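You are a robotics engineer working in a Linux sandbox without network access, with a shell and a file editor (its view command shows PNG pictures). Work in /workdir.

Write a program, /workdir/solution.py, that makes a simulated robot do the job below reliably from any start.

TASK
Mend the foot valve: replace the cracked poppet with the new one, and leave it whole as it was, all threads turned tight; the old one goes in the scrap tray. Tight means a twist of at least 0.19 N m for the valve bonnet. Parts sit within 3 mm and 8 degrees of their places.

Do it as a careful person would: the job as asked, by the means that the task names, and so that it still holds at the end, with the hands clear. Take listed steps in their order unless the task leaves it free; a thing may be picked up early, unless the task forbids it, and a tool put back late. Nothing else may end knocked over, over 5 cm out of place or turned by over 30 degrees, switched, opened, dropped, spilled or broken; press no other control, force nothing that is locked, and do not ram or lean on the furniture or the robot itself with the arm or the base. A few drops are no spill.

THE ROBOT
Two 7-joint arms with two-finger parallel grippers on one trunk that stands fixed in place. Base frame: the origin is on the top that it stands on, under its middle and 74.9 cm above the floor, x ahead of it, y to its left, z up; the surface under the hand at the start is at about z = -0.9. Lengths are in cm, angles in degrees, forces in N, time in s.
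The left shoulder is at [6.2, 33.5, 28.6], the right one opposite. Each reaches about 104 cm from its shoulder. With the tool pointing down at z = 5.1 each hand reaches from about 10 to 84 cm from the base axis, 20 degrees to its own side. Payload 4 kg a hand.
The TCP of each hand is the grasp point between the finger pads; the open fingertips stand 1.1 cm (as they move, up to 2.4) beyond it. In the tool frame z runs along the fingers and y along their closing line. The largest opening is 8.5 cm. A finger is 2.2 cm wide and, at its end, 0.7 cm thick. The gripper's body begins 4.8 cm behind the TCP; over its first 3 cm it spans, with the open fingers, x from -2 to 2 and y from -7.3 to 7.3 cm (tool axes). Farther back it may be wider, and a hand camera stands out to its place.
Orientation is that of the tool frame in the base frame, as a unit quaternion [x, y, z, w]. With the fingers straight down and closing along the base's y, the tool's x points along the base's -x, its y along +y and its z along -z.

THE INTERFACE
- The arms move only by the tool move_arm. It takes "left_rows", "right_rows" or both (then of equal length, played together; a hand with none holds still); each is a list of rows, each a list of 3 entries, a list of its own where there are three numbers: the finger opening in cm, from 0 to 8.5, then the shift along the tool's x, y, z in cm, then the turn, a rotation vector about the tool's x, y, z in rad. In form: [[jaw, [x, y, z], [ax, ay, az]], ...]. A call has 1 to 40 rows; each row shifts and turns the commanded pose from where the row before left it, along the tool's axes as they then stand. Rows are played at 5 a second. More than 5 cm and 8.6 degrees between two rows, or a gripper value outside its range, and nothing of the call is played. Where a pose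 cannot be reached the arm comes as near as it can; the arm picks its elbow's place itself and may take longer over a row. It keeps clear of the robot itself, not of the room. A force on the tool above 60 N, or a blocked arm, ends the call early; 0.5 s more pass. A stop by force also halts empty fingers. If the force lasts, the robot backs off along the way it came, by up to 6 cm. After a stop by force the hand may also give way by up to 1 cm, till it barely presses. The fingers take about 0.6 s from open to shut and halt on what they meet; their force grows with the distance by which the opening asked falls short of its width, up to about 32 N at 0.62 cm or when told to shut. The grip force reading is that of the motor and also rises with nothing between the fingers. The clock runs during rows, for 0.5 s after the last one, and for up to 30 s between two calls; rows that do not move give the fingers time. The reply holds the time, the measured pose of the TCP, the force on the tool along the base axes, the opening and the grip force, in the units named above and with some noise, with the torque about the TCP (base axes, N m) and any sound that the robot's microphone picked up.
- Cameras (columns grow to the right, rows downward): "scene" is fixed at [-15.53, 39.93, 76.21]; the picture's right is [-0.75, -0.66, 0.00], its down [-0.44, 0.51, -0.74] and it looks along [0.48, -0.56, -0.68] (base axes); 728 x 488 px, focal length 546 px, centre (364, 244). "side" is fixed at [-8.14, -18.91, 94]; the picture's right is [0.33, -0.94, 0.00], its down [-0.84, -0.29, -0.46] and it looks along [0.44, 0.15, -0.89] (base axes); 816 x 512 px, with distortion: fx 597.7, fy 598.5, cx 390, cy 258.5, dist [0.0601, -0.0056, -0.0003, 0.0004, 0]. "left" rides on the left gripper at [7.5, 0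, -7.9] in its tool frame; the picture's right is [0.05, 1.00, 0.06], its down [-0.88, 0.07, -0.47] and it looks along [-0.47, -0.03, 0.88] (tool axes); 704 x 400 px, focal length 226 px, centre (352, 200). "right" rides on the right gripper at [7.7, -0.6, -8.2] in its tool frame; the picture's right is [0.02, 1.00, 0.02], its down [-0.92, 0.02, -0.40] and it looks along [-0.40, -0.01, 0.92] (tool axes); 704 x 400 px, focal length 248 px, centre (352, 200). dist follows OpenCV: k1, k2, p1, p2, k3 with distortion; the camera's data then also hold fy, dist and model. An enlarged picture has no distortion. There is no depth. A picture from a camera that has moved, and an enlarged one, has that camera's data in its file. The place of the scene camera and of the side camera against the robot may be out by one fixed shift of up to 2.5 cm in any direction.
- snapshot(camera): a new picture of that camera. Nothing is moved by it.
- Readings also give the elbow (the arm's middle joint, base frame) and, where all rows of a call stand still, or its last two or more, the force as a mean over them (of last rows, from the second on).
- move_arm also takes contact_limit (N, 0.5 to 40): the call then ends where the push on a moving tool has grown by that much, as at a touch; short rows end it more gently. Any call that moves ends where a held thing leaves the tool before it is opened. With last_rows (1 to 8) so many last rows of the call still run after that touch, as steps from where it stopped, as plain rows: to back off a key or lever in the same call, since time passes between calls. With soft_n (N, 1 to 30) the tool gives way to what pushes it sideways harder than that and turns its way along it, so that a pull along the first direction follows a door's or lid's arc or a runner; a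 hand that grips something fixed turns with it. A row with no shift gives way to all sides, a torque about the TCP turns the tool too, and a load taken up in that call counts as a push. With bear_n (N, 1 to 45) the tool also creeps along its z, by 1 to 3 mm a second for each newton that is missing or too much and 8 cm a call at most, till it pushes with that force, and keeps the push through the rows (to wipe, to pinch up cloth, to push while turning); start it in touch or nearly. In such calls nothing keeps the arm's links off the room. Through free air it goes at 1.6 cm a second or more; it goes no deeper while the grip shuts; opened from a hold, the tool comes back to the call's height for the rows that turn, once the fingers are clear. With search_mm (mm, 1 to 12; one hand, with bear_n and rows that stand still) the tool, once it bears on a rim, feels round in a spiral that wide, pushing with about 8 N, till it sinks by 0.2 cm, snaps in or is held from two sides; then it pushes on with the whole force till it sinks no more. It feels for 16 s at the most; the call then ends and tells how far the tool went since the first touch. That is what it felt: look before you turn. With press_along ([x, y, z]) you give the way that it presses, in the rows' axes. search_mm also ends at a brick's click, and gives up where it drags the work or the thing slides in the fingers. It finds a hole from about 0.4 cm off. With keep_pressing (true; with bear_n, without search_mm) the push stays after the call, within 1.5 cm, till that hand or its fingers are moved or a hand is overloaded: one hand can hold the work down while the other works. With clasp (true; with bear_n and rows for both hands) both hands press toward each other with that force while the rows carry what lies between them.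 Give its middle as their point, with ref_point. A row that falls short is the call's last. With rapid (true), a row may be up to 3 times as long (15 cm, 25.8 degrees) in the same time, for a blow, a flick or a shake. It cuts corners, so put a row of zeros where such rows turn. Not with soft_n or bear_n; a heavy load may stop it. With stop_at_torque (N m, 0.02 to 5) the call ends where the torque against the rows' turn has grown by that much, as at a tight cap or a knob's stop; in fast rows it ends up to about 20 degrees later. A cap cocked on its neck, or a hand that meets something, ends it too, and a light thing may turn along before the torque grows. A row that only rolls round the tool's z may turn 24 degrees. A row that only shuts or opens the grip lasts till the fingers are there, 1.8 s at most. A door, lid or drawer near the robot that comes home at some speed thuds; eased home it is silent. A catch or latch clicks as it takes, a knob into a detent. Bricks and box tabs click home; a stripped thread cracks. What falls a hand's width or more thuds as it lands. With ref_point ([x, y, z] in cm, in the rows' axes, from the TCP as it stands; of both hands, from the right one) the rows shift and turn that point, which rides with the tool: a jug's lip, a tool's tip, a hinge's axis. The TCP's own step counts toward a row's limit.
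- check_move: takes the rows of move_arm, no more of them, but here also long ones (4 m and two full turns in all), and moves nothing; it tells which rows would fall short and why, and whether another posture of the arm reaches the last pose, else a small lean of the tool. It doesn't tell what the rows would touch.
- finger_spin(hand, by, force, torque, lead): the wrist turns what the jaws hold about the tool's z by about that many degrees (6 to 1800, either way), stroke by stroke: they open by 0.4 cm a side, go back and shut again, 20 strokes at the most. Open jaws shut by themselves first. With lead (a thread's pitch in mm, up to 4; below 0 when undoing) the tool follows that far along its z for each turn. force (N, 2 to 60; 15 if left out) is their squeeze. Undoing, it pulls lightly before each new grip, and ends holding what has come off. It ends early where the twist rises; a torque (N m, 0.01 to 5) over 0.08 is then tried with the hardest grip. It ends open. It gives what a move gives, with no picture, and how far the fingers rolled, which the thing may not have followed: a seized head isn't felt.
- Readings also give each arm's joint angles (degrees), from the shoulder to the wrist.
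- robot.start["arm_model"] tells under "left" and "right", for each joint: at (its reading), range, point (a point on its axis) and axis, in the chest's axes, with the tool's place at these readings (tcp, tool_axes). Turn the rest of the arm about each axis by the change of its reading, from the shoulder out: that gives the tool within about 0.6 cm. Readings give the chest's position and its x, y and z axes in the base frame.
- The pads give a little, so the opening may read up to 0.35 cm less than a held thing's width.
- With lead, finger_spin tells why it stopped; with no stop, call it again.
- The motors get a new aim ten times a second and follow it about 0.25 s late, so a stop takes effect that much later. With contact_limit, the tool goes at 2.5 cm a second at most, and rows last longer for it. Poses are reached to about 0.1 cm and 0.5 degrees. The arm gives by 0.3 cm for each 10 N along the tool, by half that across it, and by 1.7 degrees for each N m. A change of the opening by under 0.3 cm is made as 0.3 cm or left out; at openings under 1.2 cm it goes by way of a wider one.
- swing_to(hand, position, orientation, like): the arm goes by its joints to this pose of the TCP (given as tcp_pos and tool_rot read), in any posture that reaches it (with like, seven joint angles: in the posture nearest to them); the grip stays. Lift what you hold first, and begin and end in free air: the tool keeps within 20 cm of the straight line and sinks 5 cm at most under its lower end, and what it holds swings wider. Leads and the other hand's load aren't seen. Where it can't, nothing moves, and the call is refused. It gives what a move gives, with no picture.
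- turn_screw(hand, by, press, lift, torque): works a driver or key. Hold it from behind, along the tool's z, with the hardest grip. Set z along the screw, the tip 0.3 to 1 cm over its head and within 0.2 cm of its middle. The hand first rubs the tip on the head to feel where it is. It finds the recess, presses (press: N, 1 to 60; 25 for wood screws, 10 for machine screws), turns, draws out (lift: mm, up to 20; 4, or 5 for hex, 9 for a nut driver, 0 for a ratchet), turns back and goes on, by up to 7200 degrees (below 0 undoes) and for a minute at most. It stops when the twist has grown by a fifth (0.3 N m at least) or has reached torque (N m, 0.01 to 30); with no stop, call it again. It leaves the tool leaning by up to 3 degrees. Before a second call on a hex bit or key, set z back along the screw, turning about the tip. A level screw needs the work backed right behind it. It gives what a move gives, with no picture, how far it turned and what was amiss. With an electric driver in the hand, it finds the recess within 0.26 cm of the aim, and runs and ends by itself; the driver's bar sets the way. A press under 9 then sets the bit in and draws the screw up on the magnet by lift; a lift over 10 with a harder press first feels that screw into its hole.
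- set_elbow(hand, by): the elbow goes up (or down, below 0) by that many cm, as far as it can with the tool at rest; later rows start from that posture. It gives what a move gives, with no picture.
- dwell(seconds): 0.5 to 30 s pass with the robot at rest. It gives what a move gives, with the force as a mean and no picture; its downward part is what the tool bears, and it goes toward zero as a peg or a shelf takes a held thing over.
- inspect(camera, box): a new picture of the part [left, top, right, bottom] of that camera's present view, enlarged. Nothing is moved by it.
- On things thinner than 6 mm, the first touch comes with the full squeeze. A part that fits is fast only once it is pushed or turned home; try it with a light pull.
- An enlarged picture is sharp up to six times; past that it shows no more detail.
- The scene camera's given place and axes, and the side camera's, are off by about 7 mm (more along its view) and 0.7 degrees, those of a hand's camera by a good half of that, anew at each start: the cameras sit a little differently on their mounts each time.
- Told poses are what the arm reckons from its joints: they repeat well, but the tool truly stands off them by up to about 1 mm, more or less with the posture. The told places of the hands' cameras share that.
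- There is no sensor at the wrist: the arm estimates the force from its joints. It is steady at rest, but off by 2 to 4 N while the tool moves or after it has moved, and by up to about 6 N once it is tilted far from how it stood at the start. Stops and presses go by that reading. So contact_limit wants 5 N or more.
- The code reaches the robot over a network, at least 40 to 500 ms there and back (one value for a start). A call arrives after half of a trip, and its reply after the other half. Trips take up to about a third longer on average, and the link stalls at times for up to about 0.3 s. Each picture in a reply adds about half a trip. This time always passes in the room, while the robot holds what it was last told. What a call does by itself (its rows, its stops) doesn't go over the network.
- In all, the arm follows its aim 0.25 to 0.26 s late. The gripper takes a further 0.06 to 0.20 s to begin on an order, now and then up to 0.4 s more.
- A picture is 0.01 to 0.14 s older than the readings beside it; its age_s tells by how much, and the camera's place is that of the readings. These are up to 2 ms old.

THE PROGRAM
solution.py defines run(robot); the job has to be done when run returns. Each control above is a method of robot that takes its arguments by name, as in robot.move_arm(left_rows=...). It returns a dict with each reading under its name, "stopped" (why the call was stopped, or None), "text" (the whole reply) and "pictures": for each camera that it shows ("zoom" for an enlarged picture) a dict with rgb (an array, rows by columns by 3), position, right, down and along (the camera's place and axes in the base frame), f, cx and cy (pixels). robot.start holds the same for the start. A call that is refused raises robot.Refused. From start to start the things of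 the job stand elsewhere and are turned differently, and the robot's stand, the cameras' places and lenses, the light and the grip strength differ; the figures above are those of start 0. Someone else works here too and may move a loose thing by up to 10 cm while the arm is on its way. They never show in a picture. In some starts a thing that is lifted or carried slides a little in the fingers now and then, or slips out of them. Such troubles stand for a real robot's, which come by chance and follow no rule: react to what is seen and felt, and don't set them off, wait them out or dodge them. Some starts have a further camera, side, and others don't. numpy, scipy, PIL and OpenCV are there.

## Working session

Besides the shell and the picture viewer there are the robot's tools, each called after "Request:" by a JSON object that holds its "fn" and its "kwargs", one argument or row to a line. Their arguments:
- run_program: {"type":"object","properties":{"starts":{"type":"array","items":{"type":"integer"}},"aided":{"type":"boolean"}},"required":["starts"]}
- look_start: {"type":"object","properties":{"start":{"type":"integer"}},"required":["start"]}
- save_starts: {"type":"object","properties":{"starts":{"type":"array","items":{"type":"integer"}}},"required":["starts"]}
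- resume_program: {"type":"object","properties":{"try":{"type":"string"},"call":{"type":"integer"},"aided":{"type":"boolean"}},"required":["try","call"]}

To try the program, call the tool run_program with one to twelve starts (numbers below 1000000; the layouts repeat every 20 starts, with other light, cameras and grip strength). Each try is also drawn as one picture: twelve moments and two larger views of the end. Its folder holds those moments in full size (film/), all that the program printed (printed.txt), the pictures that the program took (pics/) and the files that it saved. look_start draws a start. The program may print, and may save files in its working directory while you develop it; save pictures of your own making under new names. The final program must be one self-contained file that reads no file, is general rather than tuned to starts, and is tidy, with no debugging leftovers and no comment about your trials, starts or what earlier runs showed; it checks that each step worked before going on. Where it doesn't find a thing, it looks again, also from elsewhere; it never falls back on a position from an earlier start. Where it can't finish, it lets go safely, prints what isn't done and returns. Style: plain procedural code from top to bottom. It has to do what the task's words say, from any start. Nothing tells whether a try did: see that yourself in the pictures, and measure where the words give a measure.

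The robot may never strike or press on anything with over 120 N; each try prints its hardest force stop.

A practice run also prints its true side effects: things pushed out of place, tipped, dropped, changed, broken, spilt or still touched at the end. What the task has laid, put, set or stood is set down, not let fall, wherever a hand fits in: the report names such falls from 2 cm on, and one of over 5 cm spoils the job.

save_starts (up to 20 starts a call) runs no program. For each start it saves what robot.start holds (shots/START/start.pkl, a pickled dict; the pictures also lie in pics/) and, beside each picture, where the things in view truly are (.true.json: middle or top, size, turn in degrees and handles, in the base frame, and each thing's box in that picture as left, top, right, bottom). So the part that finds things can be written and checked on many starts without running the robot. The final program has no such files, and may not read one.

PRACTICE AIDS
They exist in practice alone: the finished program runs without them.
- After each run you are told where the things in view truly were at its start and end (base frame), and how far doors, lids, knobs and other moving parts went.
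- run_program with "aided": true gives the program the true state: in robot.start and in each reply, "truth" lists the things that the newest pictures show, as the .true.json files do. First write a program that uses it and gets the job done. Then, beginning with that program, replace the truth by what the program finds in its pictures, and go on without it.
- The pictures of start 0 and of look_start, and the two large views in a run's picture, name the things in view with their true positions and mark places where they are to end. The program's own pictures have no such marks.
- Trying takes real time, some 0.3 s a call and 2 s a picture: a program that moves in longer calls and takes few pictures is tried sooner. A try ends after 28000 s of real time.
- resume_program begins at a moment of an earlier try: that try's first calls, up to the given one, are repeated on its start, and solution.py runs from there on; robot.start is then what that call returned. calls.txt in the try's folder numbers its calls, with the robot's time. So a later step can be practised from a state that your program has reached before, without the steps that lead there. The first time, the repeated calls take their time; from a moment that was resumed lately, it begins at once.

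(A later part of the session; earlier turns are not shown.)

```bash
cd /workdir && sed -n 1,480p dev/main.py
```

```text
"""Replace the cracked poppet of a foot valve.

Lengths are in cm and angles in degrees, in the base frame. The frame of a part has z along
its axis, from its foot up. The frame of a hand has z from the fingers up to the wrist and x
toward its camera.
"""
from types import SimpleNamespace as Record

import cv2
import numpy as np
from scipy import ndimage
from scipy.optimize import minimize
from scipy.spatial.transform import Rotation as Rot

UP = np.array([0., 0., 1.])
FLAT = np.array([1., 1., 0.])
FLIP = np.diag([1., -1., -1.])  # between a hand's frame and its tool frame
SIDES = {'left': 1, 'right': -1}
STATIONS = [(37, 27, 36), (26, 14, 38), (39, 6, 38), (26, 48, 38)]  # to look from, for the left hand
HEADINGS = np.arange(-180, 180, 15)
REDNESS = np.array([1, -1.25, 0.25])  # of the logarithms of red, green and blue; brass comes to about 0
PROPPED = (25, 70)  # leans that are tried for a part that may rest against something
FINEST = 0.07  # the smallest detail that is looked for in a picture
GAP = 1.4  # by which the jaws open wider than the part between them
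STROKE = 90  # degrees that the bonnet turns in one grip
PITCH = 0.2
TWIST = 0.3  # N m: well over the 0.19 asked, since the arm only estimates it

# The round parts at their nominal size. outline, rings: (radius, height over the foot) of what a
# camera sees as edges; seat: height of the foot over the bench in the whole valve; width, grip:
# where the fingertips take it; rests: leans at which it can lie; least: score that counts as seen.
BONNET = Record(
    name='bonnet', seat=4.66, width=2.95, grip=6.8, bore=1.13, rests=(90,), least=0.5,
    outline=[(2.78, 0), (2.7, 4.5), (2.48, 5.3), (2.05, 5.95), (1.53, 6.35), (1.52, 8.9), (1.39, 9.72)],
    rings=[(2.7, 0), (1.52, 6.35), (1.39, 9.72), (1.13, 9.73)])
GUIDE = Record(
    name='stem guide', seat=8.86, width=2.05, grip=0.6, bore=0.6, rests=(180,), least=0.62,
    outline=[(2.02, 0), (2.02, 0.48), (1.02, 0.49), (1.02, 1.32)],
    rings=[(2.02, 0), (1.74, 0), (0.6, 0), (2.02, 0.48), (1.74, 0.49), (1.02, 1.32), (0.6, 1.32)])
SPRING = Record(
    name='spring', seat=6.36, width=2.0, grip=0.35, bore=0.8, rests=(90,), least=0.43,
    outline=[(0.98, 0), (0.98, 2.5)],
    rings=[(r, z) for r in (0.8, 0.98) for z in (0.04, *np.linspace(0.04, 2.46, 10), 2.46)])
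SPACER = Record(
    name='spacer', seat=5.48, width=2.66, grip=0.18, bore=0.6, rests=(90,), least=0.64,
    outline=[(1.33, 0), (1.33, 0.87)],
    rings=[(1.33, 0), (0.6, 0), (1.33, 0.87), (0.6, 0.87)])
NEW = Record(
    name='new poppet', seat=3.38, width=1.12, grip=4.0, bore=0, rests=(48, 103, 180), least=0.5,
    outline=[(0.44, 0), (0.56, 0.2), (0.56, 1.3), (1.72, 1.31), (1.72, 1.72), (1.54, 1.73), (1.54, 2.08),
             (0.56, 2.09), (0.56, 6.65), (0.44, 6.85)],
    rings=[(0.44, 0), (1.72, 1.31), (1.72, 1.72), (1.54, 2.08), (0.56, 2.09), (0.56, 6.65), (0.44, 6.85)])
OLD = Record(**{**vars(NEW), 'name': 'cracked poppet', 'rests': (48, 103), 'least': 0.42})
PARTS = (BONNET, GUIDE, SPRING, SPACER, OLD, NEW)

job = Record()  # what has been found out so far


class Mishap(Exception):
    """A step went wrong and can be tried again."""


class Stuck(Exception):
    """The job can't go on."""


# ---------------------------------------------------------------- geometry

def norm(v):
    return np.linalg.norm(v, axis=-1)


def wrap(angle):
    return (angle + 180) % 360 - 180


def bearing(v):
    return np.degrees(np.arctan2(v[..., 1], v[..., 0]))


def frame(heading, lean=0.):
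    """The frame whose x points along the heading and whose z leans that way."""
    return Rot.from_euler('ZY', np.stack(np.broadcast_arrays(heading, lean), -1), degrees=True).as_matrix()


def heading_of(turn):
    return wrap(bearing(turn[..., 1]) - 90)


def lean_of(axis):
    return np.degrees(np.arccos(np.clip(axis[2], -1, 1)))


def lattice(*ranges):
    return np.stack(np.meshgrid(*ranges, indexing='ij'), -1)


def at_least(point, level):
    return point * FLAT + max(point[2], level) * UP


def fingertip(opening):
    """How far the fingertips stand beyond the TCP."""
    return np.sqrt(5.715 ** 2 - (opening / 2 - 0.6) ** 2) - 3.305


def height(part):
    return job.size * part.outline[-1][1]


def radius(part):
    return job.size * max(part.outline)[0]


def underside(part, axis):
    """How far a part with this axis reaches below its foot."""
    return job.size * np.max([r * norm(axis[..., :2]) - z * axis[..., 2] for r, z in part.outline], 0)


def top(part, place):
    return place.foot[2] + underside(part, -place.axis)


def middle(part, place):
    return place.foot + height(part) / 2 * place.axis


def resting(part, spot, axis):
    """The place of a part that rests with its middle over the spot."""
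    return Record(foot=spot + underside(part, axis)[..., None] * UP - height(part) / 2 * axis * FLAT, axis=axis)


def axes_at(leans):
    return [UP] + [frame(heading, lean)[:, 2] for lean in leans for heading in range(0, 360, 12 if lean < 180 else 360)]


def seated(part):
    """The place of a part in the whole valve."""
    return Record(foot=job.valve + job.size * part.seat * UP, axis=UP)


def in_valve(part, place):
    off = place.foot - seated(part).foot
    return norm(off[:2]) < 0.6 and abs(off[2]) < (1.3 if part is BONNET else 0.5) and lean_of(place.axis) < 8


def where(part):
    centre, depth = middle(part, part.place), tray_depth()
    if in_valve(part, part.place):
        return 'valve'
    if depth[cell_of(centre)] > 1.2 and depth[cell_of(part.place.foot)] and depth[cell_of(2 * centre - part.place.foot)]:
        return 'tray'
    return 'bench' if norm((centre - job.valve)[:2]) > 7 else 'plate'


# ---------------------------------------------------------------- pictures

def project(view, points):
    c = (points - view.pos) @ view.axes.T
    return view.centre + view.f * c[..., :2] / np.maximum(c[..., 2:], 0.1)


def sample(image, uv):
    return cv2.remap(image, uv.astype(np.float32), None, cv2.INTER_LINEAR)


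def shrunk(image, factor):
    return cv2.resize(image, None, fx=factor, fy=factor, interpolation=cv2.INTER_AREA)


def look(hand, point=None, half=None):
    """A view from a hand's camera: all of it, or enlarged to about half cm round the point."""
    tcp, turn = pose(hand)
    if point is None:
        picture = job.robot.snapshot(camera=hand)['pictures'][hand]
    else:
        whole = job.whole_view[hand]
        point = (point - tcp) @ turn @ whole.turn.T + whole.tcp
        size = np.array(whole.tone.shape[1::-1])
        share = 2 * half * whole.f / max((point - whole.pos) @ whole.axes[2], 1) / size[1]
        box = size / 2 * np.clip(share, 1 / 6, 1)
        uv = np.clip(project(whole, point), box, size - box)
        picture = job.robot.inspect(camera=hand, box=[round(v) for v in (*uv - box, *uv + box)])['pictures']['zoom']
    axes = np.array([picture[key] for key in ('right', 'down', 'along')])
    return Record(pos=picture['position'] + job.mount_error[hand] @ axes, axes=axes, f=picture['f'],
                  centre=np.array([picture['cx'], picture['cy']]) - 0.5, tcp=tcp, turn=turn, opening=opening(hand),
                  tone=cv2.GaussianBlur(np.log(picture['rgb'].astype(np.float32) + 25), (0, 0), 0.8), fields={})


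def in_sight(view, points):
    """Which points lie in the picture and not behind the hand's own fingers."""
    uv = project(view, points)
    seen = ((uv > 5) & (uv < np.array(view.tone.shape[1::-1]) - 6)).all(-1)
    eye, points = (view.pos - view.tcp) @ view.turn, (points - view.tcp) @ view.turn
    for face in (1.15, -1.15):
        t = (eye[0] - face) / np.maximum(eye[0] - points[..., 0], 1e-6)
        hit = eye + t[..., None] * (points - eye)
        up, out = hit[..., 2] + fingertip(view.opening), abs(hit[..., 1]) - view.opening / 2
        seen &= (t > 1) | (up < -0.1) | (out > 1 + 0.8 * up) | ((out < -0.08) & (up < 5))
    return seen


def normals(view, points, tangents):
    """The normals, in the picture, of pieces of edge."""
    along = project(view, points + 0.01 * tangents) - project(view, points)
    return along[:, ::-1] * [1, -1] / (norm(along)[:, None] + 1e-12)


def edge_field(view, fine, coarse):
    """The direction of the picture's edges as a doubled angle, of length 1 where they are clear.

    They are found with the picture shrunk by the factor fine, and pooled as if shrunk by coarse.
    """
    if (fine, coarse) not in view.fields:
        tone = shrunk(view.tone, fine)
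        gx, gy = cv2.Sobel(tone, -1, 1, 0) / 8, cv2.Sobel(tone, -1, 0, 1) / 8
        tensor = np.dstack([(gx * gx - gy * gy).sum(2), 2 * (gx * gy).sum(2), (gx * gx + gy * gy).sum(2)])
        tensor = cv2.GaussianBlur(shrunk(tensor, coarse / fine), (0, 0), 0.7)
        view.fields[fine, coarse] = tensor[..., :2] / np.sqrt((tensor[..., 2:] + 1e-9) * (tensor[..., 2:] + 0.1 ** 2))
    return view.fields[fine, coarse]


def agreement(view, points, tangents, step):
    """How well the picture's edges run along a model's, within about step cm (1 at best).

    points holds one row of the model's points for each place that is tried.
    """
    if not len(tangents):
        return np.zeros(len(points))
    central = points[len(points) // 2]
    pixel = norm(central[0] - view.pos) / view.f
    fine, coarse = (min(1., 2 ** (round(2 * np.log2(2.2 * pixel / length)) / 2)) for length in (FINEST, step))
    field = sample(edge_field(view, fine, coarse), (project(view, points) + 0.5) * coarse - 0.5)
    nx, ny = normals(view, central, tangents).T
    return field.reshape(len(points), -1) @ np.column_stack([nx * nx - ny * ny, 2 * nx * ny]).ravel() / len(nx)


def climb(score, count):
    """The nearest peak of a score over so many unknowns, each of the order of 1, and its height."""
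    start = np.vstack([np.zeros(count), 0.5 * np.eye(count)])
    peak = minimize(lambda x: 0.002 * x @ x - score(x), start[0], method='Nelder-Mead',
                    options=dict(initial_simplex=start, xatol=0.02, fatol=1e-4))
    return peak.x, score(peak.x)


def mount_error(views):
    """How far a hand's camera sits off its told place, from where it sees the light sides of the pads."""
    borders = [((0.164, 3.6), (0.164, 0.6), 12), ((0.671, 1.5), (0.671, 3.6), 8), ((0.6, 3.73), (0.24, 3.73), 5)]
    models = []
    for view in views:
        points, tangents = [], []
        for side in (-1, 1):
            for *ends, count in borders:
                a, b = np.array([(1.11, side * (view.opening / 2 + y), z - fingertip(view.opening)) for y, z in ends])
                points += list(np.linspace(a, b, count))
                tangents += [side * (b - a)] * count
        points = view.tcp + points @ view.turn.T
        slope = np.dstack(np.gradient(cv2.GaussianBlur(view.tone.mean(2), (0, 0), 1.5))[::-1])
        slope /= np.hypot(norm(slope), 0.02)[..., None]
        models.append((view, points, normals(view, points, tangents @ view.turn.T), slope))

    def score(errors):
        return np.mean([(sample(slope, project(view, points - (errors @ view.axes)[:, None])) * inward).sum(2)
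                        for view, points, inward, slope in models], (0, 2))

    across = np.arange(-1.4, 1.4, 0.04)
    errors = lattice(across, across, np.arange(-2.4, 2.4, 0.1)).reshape(len(across), -1, 3)
    rough = errors.reshape(-1, 3)[np.argmax([score(row) for row in errors])]
    x, match = climb(lambda x: score(rough + 0.05 * x[None])[0], 3)
    return rough + 0.05 * x, match


# ---------------------------------------------------------------- parts in pictures

def edge_pieces(part):
    """Short pieces of the rings (r, z, 0, 0, angle) and of the outline (r, z, dr, dz, side)."""
    pieces = [(r, z, 0, 0, angle) for r, z in part.rings for angle in np.arange(0, 2 * np.pi, 0.12 / r)]
    for p, q in zip(np.array(part.outline), np.array(part.outline[1:])):
        along = (q - p) / norm(q - p)
        pieces += [(*p + t * along, *along, side) for t in np.arange(0.06, norm(q - p), 0.12) for side in (-1, 1)]
    return np.array(pieces).T


def part_edges(view, part, place, count):
    """Points and tangents spread evenly over what a view shows of a part's rings and outline."""
    r, z, dr, dz, angle = part.pieces
    across = np.cross(place.axis, view.pos - place.foot) + 1e-9
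    basis = np.array([np.cross(across, place.axis) / norm(across), across / norm(across), place.axis])
    eye = basis @ (view.pos - place.foot) / job.size
    ring = dz == 0
    grazing = (r + dr * (eye[2] - z) / (dz + ring)) / eye[0]
    angle = np.where(ring, angle, angle * np.arccos(np.clip(grazing, -1, 1)))
    cos, sin = np.cos(angle), np.sin(angle)
    points = np.column_stack([r * cos, r * sin, z])
    tangents = np.column_stack([dr * cos - ring * sin, dr * sin + ring * cos, dz]) @ basis

    rays = points + np.geomspace(0.1, 9, 16)[:, None, None] * (eye - points) / norm(eye - points)[:, None]
    ray_r, ray_z = np.hypot(rays[..., 0], rays[..., 1]), rays[..., 2]
    wall, level = np.array(part.outline).T
    hidden = (ray_r > part.bore + 0.02) & (ray_r < np.interp(ray_z, level, wall, 0, 0) - 0.02)
    if 0 < part.bore < 1 and in_valve(part, place):
        hidden |= (ray_r < NEW.width / 2) & (ray_z < NEW.seat + NEW.outline[-1][1] - part.seat)
    points = place.foot + job.size * points @ basis
    shown = (ring | (abs(grazing) < 1)) & ~hidden.any(0)
    keep = shown & in_sight(view, points)
    if keep.sum() <= 0.4 * shown.sum():
        return points[:0], tangents[:0]
    run = np.cumsum(keep * norm(project(view, points + 0.01 * tangents) - project(view, points)))
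    chosen = np.searchsorted(run, (np.arange(count) + 0.5) / count * run[-1])
    return points[chosen], tangents[chosen]


def search(views, part, guesses, reach, step):
    """Slide each guessed place sideways by up to reach to where it fits best; the best come first."""
    steps = np.arange(-reach, reach + 1e-6, step)
    shifts = lattice(steps, steps, [0.]).reshape(-1, 1, 3)
    found = []
    for guess in guesses:
        score = 0
        for view in views:
            points, tangents = part_edges(view, part, guess, 80)
            score += agreement(view, points + shifts, tangents, step) / len(views)
        found.append(Record(foot=guess.foot + shifts[score.argmax(), 0], axis=guess.axis, score=score.max()))
    return sorted(found, key=lambda place: -place.score)


def refine(views, part, place, rise=0.05, tilt=0.):
    """Fit a part closely; rise and tilt (rad) tell how unsure its height and its lean are."""
    models = [part_edges(view, part, place, 300) for view in views]
    pivot = middle(part, place)
    sight = (views[0].pos - pivot) / (views[0].pos - pivot)[2]
    shifts = np.array([[0.2, 0, 0], [0, 0.2, 0], rise * sight])
    turns = np.diag([tilt, tilt, 0.08])[[tilt > 0, tilt > 0, abs(place.axis[2]) < 0.99]]

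    def moved(x, points, directions):
        turn = Rot.from_rotvec(x[3:] @ turns).as_matrix().T
        return pivot + x[:3] @ shifts + (points - pivot) @ turn, directions @ turn

    x, score = climb(lambda x: np.mean([agreement(view, *moved(x, points[None], tangents), FINEST)
                                        for view, (points, tangents) in zip(views, models)]), 3 + len(turns))
    foot, axis = moved(x, place.foot, place.axis)
    return Record(foot=foot, axis=axis, score=score)


def best_fit(views, part, guess):
    """Fit a part of which neither the height nor the way it lies is known yet."""
    centre = middle(part, guess)
    sight = (views[0].pos - centre) / (views[0].pos - centre)[2]
    rises = [rise for rise in np.arange(-4, 3.1, 0.5) if centre[2] + rise > job.bench] if views[1:] else [0]
    guesses = [Record(foot=centre + rise * sight - height(part) / 2 * axis, axis=axis)
               for axis in axes_at(part.rests + PROPPED) for rise in rises]
    fits = [refine(views, part, refine(views, part, place, 0.3, 0.08), 0.2, 0.04)
            for place in search(views, part, guesses, 1.8, 0.2)[:3]]
    return max(fits, key=lambda place: place.score)


def apart(part, places, ruled_out):
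    """The first four of the places that are free and lie neither on one another nor on a point that is ruled out."""
    chosen, points = [], list(ruled_out)
    for place in places:
        centre = middle(part, place)
        if len(chosen) < 4 and all(norm(centre - point) > 2 for point in points) and not is_taken(centre):
            chosen.append(place)
            points.append(centre)
    return chosen


def seal_redness(view, place):
    turn = frame(bearing(place.axis), lean_of(place.axis))
    outward = np.array([turn @ frame(angle)[:, 0] for angle in range(0, 360, 10)])
    outward = outward[np.argsort(outward @ (place.foot - view.pos))[:12]]
    seal = place.foot + job.size * (1.58 * outward + 1.52 * place.axis)
    return np.median(sample(view.tone, project(view, seal[None])) @ REDNESS)


def is_taken(point):
    """Does the point lie in the valve's body, in the robot or in a loose part whose place is known?"""
    return job.fixed[cell_of(point)] > max(4, point[2] - job.bench + 0.5) or any(
        part.place and where(part) != 'valve' and norm(middle(part, part.place) - point) < max(2, radius(part)) for part in PARTS)


def is_it(views, part, place):
    """Does the part fit well enough? The poppets differ only in colour: the new one's seal is red."""
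    if place.score < part.least or is_taken(middle(part, place)):
        return False
    if part.bore:
        return True
    redness = max(seal_redness(view, place) for view in views)
    return redness > 0.24 if part is NEW else redness < 0.32


def look_at(hand, part, place, margin):
    return look(hand, middle(part, place), max(0.4 * height(part), 2) + margin)


def locate(hand, part, guess, reach):
    """The part's place within reach of the guess, from a new close view; None if it isn't there."""
    view = look_at(hand, part, guess, 0.6 + reach / 2)
    place = refine([view], part, search([view], part, [guess], reach, 0.1)[0])
    return place if place.score >= part.least * (0.85 if norm(place.foot - guess.foot) < 0.5 else 1) else None


# ---------------------------------------------------------------- the bench

CELL = 0.5
BENCH = lattice(np.arange(-12, 66, CELL), np.arange(-60, 60, CELL), [0.])[:, :, 0]
IN_FRONT = (abs(BENCH[..., 0] - 22) < 14) & (abs(BENCH[..., 1]) < 40)


def cells_near(point, distance):
    return norm(BENCH - point * FLAT) < distance


def cell_of(points):
    index = np.clip(np.round((points - BENCH[0, 0])[..., :2] / CELL), 0, np.array(BENCH.shape[:2]) - 1).astype(int)
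    return index[..., 0], index[..., 1]


def without_grain(view):
    """The cells where a view shows something smooth, such as a carton, whatever its colour."""
    cells = BENCH + job.bench * UP
    light, seen = sample(cv2.GaussianBlur(view.tone.mean(2), (0, 0), 1), project(view, cells)), in_sight(view, cells)
    grain = ndimage.uniform_filter(abs(cv2.GaussianBlur(light, (0, 0), 0.8) - cv2.GaussianBlur(light, (0, 0), 1.6)), 7)
    smooth = seen & (BENCH[..., 0] > 22) & (grain < 0.36 * np.percentile(grain[seen & IN_FRONT], 25))
    return ndimage.maximum_filter(ndimage.minimum_filter(smooth, 3), 15)


def bare_bench(view):
    """For each cell of the bench: is plain wood all that this view shows there?"""
    cells = BENCH + job.bench * UP
    tone = cv2.GaussianBlur(sample(view.tone, project(view, cells)), (0, 0), 0.6)
    seen = in_sight(view, cells) & in_sight(view, cells + [4, 0, 0]) & ~without_grain(view)
    bare = seen & IN_FRONT
    off = tone - np.median(tone[bare], 0)
    bare &= norm(off) < np.percentile(norm(off)[bare], 60)

    def oddness(values):
        return (values @ np.linalg.pinv(np.cov(values[bare].T)) * values).sum(2)

    for _ in range(8):
        weight = cv2.GaussianBlur(bare.astype(np.float32), (0, 0), 7 / CELL)[..., None] + 1e-6
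        off = tone - cv2.GaussianBlur(tone * bare[..., None], (0, 0), 7 / CELL) / weight
        bare = seen & (oddness(off) < 10)
    odd = oddness(np.dstack([off, *np.gradient(tone.mean(2))])) > 19
    bare = seen & ~ndimage.binary_opening(ndimage.binary_closing(odd), np.ones((4, 4)))
    return bare & ndimage.maximum_filter(ndimage.binary_propagation(BENCH[..., 0] < 30, mask=seen & ~odd), 7)


def skyline(views):
    """For each cell of the bench, the height up to which the views show no bare wood behind it.

    A large smooth patch in one view outvotes two that take it for wood.
    """
    masks = [np.float32(bare_bench(view) - 2. * ndimage.grey_opening(without_grain(view), 23)) for view in views]
    heights = np.zeros(BENCH.shape[:2])
    blocked = heights == 0
    for z in np.arange(CELL / 2, 30, CELL):
        votes = 0
        for view, mask in zip(views, masks):
            eye = view.pos - job.bench * UP
            behind = eye + (BENCH + z * UP - eye) * eye[2] / (eye[2] - z)
            votes += sample(mask, (behind - BENCH[0, 0])[..., 1::-1] / CELL)
        blocked &= votes < 0.6
        heights += CELL * blocked
    return heights


def fixed_things(views):
    """The heights of the valve's plate, clamps and body and of the robot's own feet."""
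    corners = job.size * np.array([[6.75, 4.75, 0.8], [-6.75, 4.75, 0.8], [-6.75, -4.75, 0.8], [6.75, -4.75, 0.8]])
    sides = np.roll(corners, 1, 0) - corners
    points = np.concatenate([corners + t * sides for t in np.linspace(0.05, 0.95, 15)])
    turn = max((frame(heading) for heading in range(0, 180, 2)), key=lambda turn: sum(
        agreement(view, job.valve + points[None] @ turn.T, np.tile(sides, (15, 1)) @ turn.T, 0.6)[0] for view in views))
    x, y, _ = np.moveaxis(abs((BENCH - job.valve) @ turn) / job.size, 2, 0)
    heights = job.size * np.max([1.2 * (x < 6.75) * (y < 4.75), 2.8 * (x < 4.8) * (y < 2), 5.5 * (np.hypot(x, y) < 3.1)], 0)
    heights[(abs(BENCH[..., 0]) < 7) & (abs(BENCH[..., 1]) < 2.5) | cells_near(0 * UP, 5)] = 13
    heights[cells_near(0 * UP, 2)] = 30
    for shoulder in job.shoulder.values():
        heights[cells_near(shoulder, 6.5)] = 3
```

```bash
cd /workdir && sed -n 480,920p dev/main.py
```

```text
        heights[cells_near(shoulder, 6.5)] = 3
        heights[cells_near(shoulder, 5.6)] = 30
    return heights


def find_tray(views):
    """The cells under the red tray, or None."""
    cells = BENCH + (job.bench + 2.5) * UP
    red = np.full(BENCH.shape[:2], np.nan)
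    for view in views:
        redness, seen = sample(view.tone, project(view, cells)) @ REDNESS, in_sight(view, cells)
        red = np.fmin(red, np.where(seen, redness - np.median(redness[seen & IN_FRONT]), np.nan))
    red = np.nan_to_num(red)
    for share in (0.45, 0.3, 0.6):
        labels, _ = ndimage.label(red > share * ndimage.median_filter(red, 5).max())
        for label in np.argsort(-np.bincount(labels.ravel())[1:])[:3] + 1:
            box = cv2.minAreaRect(np.argwhere(labels == label)[:, ::-1].astype(np.float32))
            if abs(CELL * np.sort(box[1]) - [11, 15]).max() < 2.5:
                return cv2.fillConvexPoly(np.zeros(red.shape), cv2.boxPoints(box).round().astype(int), 1) > 0
    return None


def tray_depth():
    """How far inside the tray's rim each cell lies."""
    return CELL * ndimage.distance_transform_edt(job.tray)


def covered(part, margin=0.):
    """The heights up to which a part at its place covers the cells."""
    heights = np.zeros(BENCH.shape[:2])
    wall, level = job.size * np.array(part.outline).T
    for z in (*level, *np.arange(0, level[-1], 0.8)):
        r, centre = np.interp(z, level, wall), part.place.foot + z * part.place.axis
        top = centre[2] + r * norm(part.place.axis[:2]) - job.bench
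        heights = np.maximum(heights, top * cells_near(centre, r + margin))
    return heights


def measure_room(without=None):
    """Note, for each level over each cell, how far off the nearest thing other than this part is."""
    depth = tray_depth()
    heights = np.max([job.clutter, job.fixed, 3.2 * (depth > 0) * (depth < 1.2)]
                     + [covered(part) for part in PARTS if part is not without and part.place], 0)
    if not np.array_equal(heights, job.heights):
        job.heights = heights
        job.room = CELL * (ndimage.distance_transform_edt(np.arange(0, 38, CELL) >= heights[..., None]) - 0.5)


def room_at(points):
    over = points[..., 2] - job.bench
    level = np.clip(np.round(over / CELL), 0, job.room.shape[2] - 1).astype(int)
    headroom = np.hypot(np.maximum(50 - points[..., 0], 0), np.maximum(55 - over, 0))  # a shelf may hang on the far wall
    return np.min([job.room[(*cell_of(points), level)], over, headroom], 0)


# ---------------------------------------------------------------- choosing poses

def crowding(tcp, turn, width, load=()):
    """How hard pressed for room a hand is in these poses: 1 for each of its parts that just touches something."""
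    finger = [(0, width / 2 + 0.1, 1.1, 1.1), (0, width / 2 + 0.5, 3, 1.3), (0, 0.3 * width + 2.8, 5.7, 1.6), (0, 0.13 * width + 4.4, 8, 2)]
    body = [(0, 0, 12.5, 4.8), (0, 0, 19, 5.4), (0, 0, 26, 5.4), (0, 0, 33, 6)]
    camera = [(8, -4, 12.3, 3.2), (8, 0, 12.3, 3.2), (8, 4, 12.3, 3.2), (6, 0, 16, 3.4)]
    line_of_sight = [(2.3, 0, 4.3, 0.5), (3.4, 0, 6.5, 0.5), (4.6, 0, 8.6, 0.5)]
    balls = np.array(finger + [(x, -y, z, r) for x, y, z, r in finger] + body + camera + line_of_sight)
    balls = np.vstack([balls - [0, 0, fingertip(width), 0], *load])
    centres = tcp[..., None, :] + balls[:, :3] @ np.swapaxes(turn, -1, -2)
    return np.exp(1.5 * (balls[:, 3] - room_at(centres))).sum(-1)


def stretch(hand, wrist):
    """How near the arm is to being folded up or, once it has risen, stretched out: 10 at the limit."""
    arm = wrist - job.shoulder[hand]
    risen = np.hypot(norm(arm[..., :2]), arm[..., 2] + 12)
    return np.exp((27.5 - norm(arm)) / 1.3) + np.exp(np.minimum(risen - 69, 30) / 1.3)


def at_foot_of(hand, point):
    return norm((point - job.shoulder[hand])[..., :2]) < 19


def strain(hand, tcp, turn, width):
    """What speaks against these poses: little room, the arm's limits, and mishaps in ones like them."""
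    wrist = tcp + 31 * turn[..., 2]
    roll = wrap(heading_of(turn) - bearing(wrist - job.shoulder[hand]))
    cost = crowding(tcp, turn, width) + stretch(hand, wrist) + (roll / 115) ** 4
    for place, way in job.failed[hand]:
        cost += 7 * np.exp(-(norm((tcp - place)[..., :2]) / 4) ** 2 - 2 * ((turn - way) ** 2).sum((-1, -2)))
    return cost


def fuss(hand, heading):
    """What speaks against a change of hands or of heading."""
    return abs(wrap(heading - heading_of(pose(hand)[1]))) / 100 + 2.5 * (job.stance[hand] != 'working')


def strain_holding(hold, tcp, turn):
    """The strain of a pose with this hold; on the bonnet, that of a whole stroke."""
    swept = (-STROKE / 2, 0, STROKE / 2) if hold.part is BONNET and hold.true else (0,)
    return np.max([strain(hold.hand, tcp, frame(angle) @ turn, hold.width + GAP) for angle in swept], 0)


def free_spots(hands, size):
    """The best spots on the bench for a thing of this radius, and what speaks against each."""
    spots, room = (BENCH + job.bench * UP)[::3, ::3].reshape(-1, 3), job.room[::3, ::3, 0].ravel()
    cost = 15 * np.exp((size - room) / 1.3) + 0.07 * norm(spots - job.valve) + ((spots[:, 0] - 24) / 12) ** 4
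    cost += sum(np.minimum(stretch(hand, spots + 34 * UP), limit) for hand, limit in zip(hands, (50, 3)))
    cost += 2 * at_foot_of(other(hands[0]), spots) + sum(2 * (norm((spots - tcp)[:, :2]) < 5) for tcp, _ in job.failed[hands[0]])
    best = np.argsort(cost)[:80]
    return spots[best], cost[best]


def targets(part, hand, goal):
    """Spots to set a part on and what speaks against each; the bench serves as a stop on the way."""
    if goal == 'bench':
        return free_spots([hand], radius(part))
    spots, cost = free_spots([hand, other(hand)], radius(part))
    if goal == 'valve':
        return np.vstack([spots, seated(part).foot]), np.append(cost + 25, 0)
    depth = tray_depth()[::2, ::2]
    inside = BENCH[::2, ::2][depth > 3.2] + (job.bench + 0.4) * UP
    return np.vstack([spots, inside]), np.append(cost + 25, 0.5 * norm(inside - inside.mean(0)))


def best_put(hold, spots, price):
    """The best way to set down what is held: upright, else tipped so far that it topples, else as it lay."""
    puts = []
    price = price + 1e3 * (norm((spots - job.valve)[:, :2]) < 1) * (not hold.true)
    for lean, detour in [(0, 0), (hold.lean, 9)] + [(70, 4), (-70, 4)] * (abs(hold.lean) > 135):
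        if abs(wrap(lean + hold.slant)) <= 65.5 and (lean or not detour):
            place, turn = resting(hold.part, spots[:, None], frame(HEADINGS, lean)[..., 2]), frame(HEADINGS, lean + hold.slant)
            tcp = place.foot - turn @ hold.foot
            cost = detour + price[:, None] + strain_holding(hold, tcp, turn) + abs(wrap(HEADINGS - hold.heading)) / 80
            if lean:  # there has to be room to take it from the side next
                side = hold_on(hold.part, resting(hold.part, 0 * UP, frame(0, lean)[:, 2]), hold.hand, 180 * (lean > 0), -55)
                cost += strain_holding(side, spots[:, None] + frame(HEADINGS) @ side.tcp, frame(HEADINGS) @ side.turn)
            i, j = np.unravel_index(cost.argmin(), cost.shape)
            puts.append(Record(cost=cost[i, j], tcp=tcp[i, j], turn=turn[j], place=Record(foot=place.foot[i, j], axis=place.axis[j])))
    return min(puts, key=lambda put: put.cost)


def hold_on(part, place, hand, heading, hand_lean, offset=0.):
    """How a hand takes a part across its axis, with the middle of its pads offset along the heading.

    slant: the hand's lean against that axis; foot: the part's foot in the hand's frame; true: the hold
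    is exact enough to fit the part into the valve.
    """
    lean = float(np.degrees(np.arctan2(place.axis @ frame(heading)[:, 0], place.axis[2])))
    turn, slant = frame(heading, hand_lean), wrap(hand_lean - lean)
    across = np.sin(np.radians(slant))
    if abs(lean) < 135:
        width = job.size * part.width
        tips = place.foot + frame(heading, lean) @ [offset - 0.6 * across ** 3, 0, job.size * part.grip + 1.1 * abs(across)]
    else:
        width = 2 * radius(part)
        tips = place.foot + job.size * (max(part.outline)[1] - 0.2) * place.axis - 0.9 * turn[:, 2]
    floor = place.foot[2] - underside(part, place.axis)
    tcp = tips + fingertip(width) * turn[:, 2] + max(0, floor + 0.18 + 1.1 * abs(turn[2, 0]) - tips[2]) * UP
    return Record(part=part, place=place, hand=hand, heading=heading, hand_lean=hand_lean, offset=offset, lean=lean,
                  slant=slant, width=width, tcp=tcp, turn=turn, foot=(place.foot - tcp) @ turn,
                  true=lean == 0 and offset == 0 and (slant == 0 or part is not BONNET))


def holds_on(part, hand):
    """All the ways in which this hand could take the part."""
    places, lean = [part.place], lean_of(part.place.axis)
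    if part in (SPRING, SPACER) and lean > 45:  # the same from both ends
        places.append(Record(foot=part.place.foot + height(part) * part.place.axis, axis=-part.place.axis))
    headings = wrap(bearing(part.place.axis) + np.array([0, 180])) if 0 < lean < 180 else HEADINGS
    leans = range(-65, 66, 5) if lean else [0] if part is BONNET and where(part) == 'valve' else range(-30, 31, 15)
    offsets = [0] if lean or job.room[cell_of(part.place.foot)][0] > 2.5 or where(part) == 'valve' else [0, -0.6, 0.6]
    holds = [hold_on(part, place, hand, *way) for place in places for way in lattice(headings, leans, offsets).reshape(-1, 3)]
    return [hold for hold in holds if abs(hold.slant) < 110 or lean > 135]


def best_hold(part, goal):
    """The hold that serves best for taking the part and setting it down again."""
    measure_room(part)
    options = []
    for hand in SIDES:
        spots = targets(part, hand, goal)
        for hold in holds_on(part, hand):
            taking = strain_holding(hold, hold.tcp, hold.turn)
            if taking < 30:
                askew = abs(hold.hand_lean) / (4 if hold.lean == 0 else 60) + abs(hold.offset)
                options.append((taking + askew + fuss(hand, hold.heading) + best_put(hold, *spots).cost, hold))
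    if not options:
        part.hemmed_in = True
        raise Mishap(f'no hand can get at the {part.name}')
    return min(options, key=lambda option: option[0])[1]


# ---------------------------------------------------------------- moving the hands

def other(hand):
    return 'left' if hand == 'right' else 'right'


def pose(hand):
    return np.array(job.reply[hand + '_tcp_pos']), Rot.from_quat(job.reply[hand + '_tool_rot']).as_matrix() @ FLIP


def opening(hand):
    return job.reply[hand + '_opening']


def steps_through(hand, poses, step, swing):
    """Steps that lead straight from pose to pose; the wrist rolls the way that keeps it off its stops."""
    steps = [pose(hand)]
    for end in poses:
        places, turns = map(np.array, zip(steps[-1], end))
        outward = bearing(places - job.shoulder[hand])
        headings = outward + wrap(heading_of(turns) - outward)
        leans = Rot.from_matrix(frame(-headings) @ turns).as_rotvec(degrees=True)
        a, b = np.column_stack([places, headings, leans])
        for way in np.linspace(a, b, 2 + int(max(norm((b - a)[:3]) / step, norm((b - a)[3:]) / swing)))[1:]:
            steps.append((way[:3], frame(way[3]) @ Rot.from_rotvec(way[4:], degrees=True).as_matrix()))
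    return steps


def rows_through(hand, poses, step, swing):
    steps = [(tcp, turn @ FLIP) for tcp, turn in steps_through(hand, poses, step, swing)]
    return [[job.jaw[hand], ((there - here) @ now).tolist(), Rot.from_matrix(now.T @ then).as_rotvec().tolist()]
            for (here, now), (there, then) in zip(steps, steps[1:])]


def can_go(hand, poses):
    rows = rows_through(hand, poses, 15, 40)
    try:
        return 'every row is in reach' in job.robot.check_move(**{hand + '_rows': rows})['text']
    except job.robot.Refused:
        return False


def play(hand, rows, **limits):
    """Play the rows; True if a touch ended them."""
    for first in range(0, len(rows), 40):
        job.reply = job.robot.move_arm(**{hand + '_rows': rows[first:first + 40]}, **limits)
        stopped = job.reply['stopped']
        if job.hold and not is_held(job.hold):
            raise lose(job.hold.part, pose(job.hold.hand)[0], 'has slipped out of the fingers')
        if stopped and 'as much as was asked' in stopped:
            return True
        if stopped:
            raise Mishap(stopped)
    return False


def failure(hand, tcp, turn, why):
    """Note a pose as one to avoid, and give the mishap to raise."""
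    job.failed[hand].append((tcp, turn))
    return Mishap(f'the {hand} hand {why}')


def go(hand, *poses, step=3.5, swing=8.):
    play(hand, rows_through(hand, poses, step, swing))
    if norm(pose(hand)[0] - poses[-1][0]) > 1:
        raise failure(hand, *poses[-1], 'fell short')


def settle(hand, tcp, turn):
    """Go to a pose close by, as exactly as the arm can."""
    for _ in range(3):
        if norm(pose(hand)[0] - tcp) > 0.07 or abs(pose(hand)[1] - turn).max() > 0.009:
            go(hand, (tcp, turn), step=0.5)


def feel(hand, tcp, turn, step, force=6):
    """Go toward a pose till something is in the way, and tell how far short the hand stays.

    The force is only an estimate, so a touch counts once it comes again at the same place.
    """
    short = np.inf
    while play(hand, rows_through(hand, [(tcp, turn)], step, 4), contact_limit=force):
        before, short, step = short, norm(pose(hand)[0] - tcp), min(step, 0.2)
        if before - short < 0.15:
            break
    return norm(pose(hand)[0] - tcp)


def set_jaws(hand, width):
    job.jaw[hand] = float(np.clip(width, 0, 8.5))
    play(hand, [[job.jaw[hand], [0, 0, 0], [0, 0, 0]]])


def swing(hand, tcp, turn, posture):
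    """Bring an arm into a posture; where the robot refuses, the arm stays as it is."""
    try:
        job.reply = job.robot.swing_to(hand=hand, position=[float(v) for v in tcp], like=[float(v) for v in posture],
                                       orientation=Rot.from_matrix(turn @ FLIP).as_quat().tolist())
    except job.robot.Refused as refusal:
        print('Keeping the posture:', refusal)


def lift_elbow(hand):
    """Keep the arm's links high over the things on the bench."""
    try:
        if job.reply[hand + '_elbow'][2] < 45:
            job.reply = job.robot.set_elbow(hand=hand, by=15)
    except job.robot.Refused as refusal:
        print('Keeping the elbow:', refusal)


def home(hand):
    return np.array([38., 30 * SIDES[hand], 42])


def is_contorted(hand):
    joints = job.reply[hand + '_joint angles']
    return joints[5] < 0 or max(abs(joints[2]), abs(joints[4])) > 110


def straighten(hand):
    """Bring an arm home in its usual posture; a wrist that has turned over is righted while held out straight."""
    joints, heading = job.reply[hand + '_joint angles'], -65 * SIDES[hand]
    if joints[5] < 0:
        held_out = job.shoulder[hand] + frame(heading) @ [61, 0, 36], frame(heading, -75)
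        play(hand, rows_through(hand, [held_out], 3.5, 8))
        swing(hand, *held_out, [65, 5, 0, 80, joints[4], -20, joints[6]])
        swing(hand, *held_out, [65, 5, 0, 80, 0, 20, 0])
        play(hand, rows_through(hand, [(home(hand), frame(0))], 3.5, 8))
    swing(hand, home(hand), frame(0), [5, 5, 0, 80, 0, 95, -5])


def clear_level():
    """The height of the TCP at which the fingers and their load, even if it slides, pass over the open valve."""
    return job.bench + 10.7 * job.size + 2.4 + max(height(job.hold.part) if job.hold else 0, 1.5)


def travel(hand, tcp, turn):
    """Rise, go across as low as there is room, straight or round the robot's posts, and feel the way down."""
    measure_room()
    here, now = pose(hand)
    over = at_least(tcp, clear_level())
    load = [[*job.hold.foot, radius(job.hold.part)]] if job.hold else []
    ways = []
    for level in clear_level() + np.array([0, 2, 4, 7, 12, 20]):
        for detour in ([], [(at_least((here + tcp) / 2 * [0, 1, 1] + [32, 0, 0], level), frame(0))]):
            way = [(at_least(here, level), now), *detour, (at_least(tcp, level), turn)]
            steps = [step for step in steps_through(hand, way, 1.5, 10) if step[0][2] > level - 0.1]
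            press = crowding(*map(np.array, zip(*steps)), max(job.jaw[hand], opening(hand)), load)
            if press.max() < max(press[0], press[-1]) + 3:
                ways.append((3 * press.max() + 0.08 * level + 0.6 * len(detour), way + [(over, turn)]))
    way = next((way for _, way in sorted(ways, key=lambda way: way[0]) if can_go(hand, way + [(tcp, turn)])), None)
    if way is None:
        job.cramped = True
        raise failure(hand, tcp, turn, 'finds no way')
    go(hand, *way, step=2.5 if job.hold else 3.5)
    lift_elbow(hand)
    if over[2] > tcp[2] and feel(hand, tcp, turn, 0.5, 9) > 0.5 or 'leant on' in job.reply['text']:
        raise failure(hand, tcp, turn, 'met something on its way down')


def make_way(hand, tcp):
    """Take the other arm out of this one's way; it leans away from work close to its foot."""
    idle = other(hand)
    side, base = SIDES[idle], job.shoulder[idle] * FLAT
    if job.stance[idle] == 'working':
        travel(idle, np.array([30., 48 * side, 40]), frame(0))
        job.stance[idle] = 'parked'
    if job.stance[hand] == 'leaning':
        straighten(hand)
    job.stance[hand] = 'working'
    inward = np.clip(-side * bearing(tcp - base), 0, 90)
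    if at_foot_of(idle, tcp) and (job.stance[idle] == 'parked' or abs(inward - job.inward) > 15):
        if job.stance[idle] == 'leaning':
            travel(hand, home(hand), frame(0))
        swing(idle, base + frame(side * (113 - inward)) @ [28, 0, 35.6], frame(side * (68 - inward)), [inward, -30, 70, 100, 30, 100, 0])
        job.stance[idle], job.inward = 'leaning', inward


def start_afresh(hand):
    make_way(hand, home(hand))
    travel(hand, home(hand), frame(0))
    straighten(hand)


def stand_at(hand, station):
    if norm(pose(hand)[0] - station) > 1:
        make_way(hand, station)
        job.jaw[hand] = 8.5
        travel(hand, station, frame(0))


def stations_near(point):
    """The places to look from, each with its hand; those that look down on the point come first."""
    stations = [(hand, np.array(station) * [1., side, 1]) for hand, side in SIDES.items() for station in STATIONS]
    return sorted(stations, key=lambda station: norm((station[1] - point)[:2] - [6, 0]))


# ---------------------------------------------------------------- finding a part

def close_views(part, place):
    """Two views of a part from different sides, from as close as there is room."""
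    measure_room()
    headings, leans, backs = lattice(HEADINGS, range(-30, 31, 15), [0, 6, 12, 20]).reshape(-1, 3).T
    turns, peak = frame(headings, leans), middle(part, place) * FLAT + top(part, place) * UP
    tcps = peak + 3 * UP + (fingertip(6) + backs[:, None]) * turns[..., 2]
    sight_lines = np.linspace(peak, tcps + turns @ [7.6, 0, 8], 8)[2:5]
    price = 2 * crowding(tcps, turns, 6) + np.exp(1.5 * (1 - room_at(sight_lines))).sum(0) + abs(leans) / 15 + 0.3 * backs
    costs = {hand: price + strain(hand, tcps, turns, 6) + fuss(hand, headings) for hand in SIDES}
    hand = min(SIDES, key=lambda hand: costs[hand].min())
    first = costs[hand].argmin()
    second = np.argmin(costs[hand] + np.maximum(0, 85 - abs(wrap(headings - headings[first]))) / 15)
    if costs[hand][first] > 15:
        raise Mishap(f'no hand gets near enough to look at the {part.name}')
    views = []
    for choice in (first, second):
        make_way(hand, tcps[first])
        job.jaw[hand] = 6.
        travel(hand, tcps[choice], turns[choice])
        views.append(look_at(hand, part, place, 1.5))
    return views


def floor_under(point):
    """The spot of the bench, the plate or the tray under a point."""
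    cell = cell_of(point)
    return point * FLAT + (job.bench + 0.4 * job.tray[cell] + 0.8 * (job.fixed[cell] > 0)) * UP


def sightings(part):
    """Places where the part seems to be: piece by piece of the bench, from one station after another."""
    if norm((part.last_seen - job.valve)[:2]) < 10 and not (BONNET.place and where(BONNET) == 'valve'):
        if part in (GUIDE, SPRING, SPACER):  # it may hang on the tip of the poppet's stem
            yield Record(foot=seated(NEW).foot + (height(NEW) - 1) * UP, axis=UP)
        yield seated(part)
    ruled_out = []
    tiles = part.last_seen * FLAT + lattice(np.arange(-54, 55, 18), np.arange(-90, 91, 30), [job.bench]).reshape(-1, 3)
    tiles = sorted((tile for tile in tiles if -12 < tile[0] < 60 and abs(tile[1]) < 66), key=lambda tile: norm(tile - part.last_seen))
    for hand, station in stations_near(part.last_seen):
        waiting = [tile for tile in tiles if norm((station - tile)[:2] - [8, 0]) < 37]
        while waiting:
            tile = waiting.pop(0)
            stand_at(hand, station)
            spots = tile + lattice([-6, 0, 6], [-12, -6, 0, 6, 12], [0]).reshape(-1, 3)
            guesses = [resting(part, floor_under(spot), axis) for spot in spots[spots[:, 0] > -6]
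                       for axis in axes_at(part.rests + PROPPED * (not part.bore))]
            guesses = [guess for guess in search([look(hand, tile, 13)], part, guesses, 3, 0.25)
                       if guess.score > 0.5 * part.least and job.clutter[cell_of(middle(part, guess))] < 25]
            for guess in apart(part, guesses, ruled_out):
                stand_at(hand, station)
```

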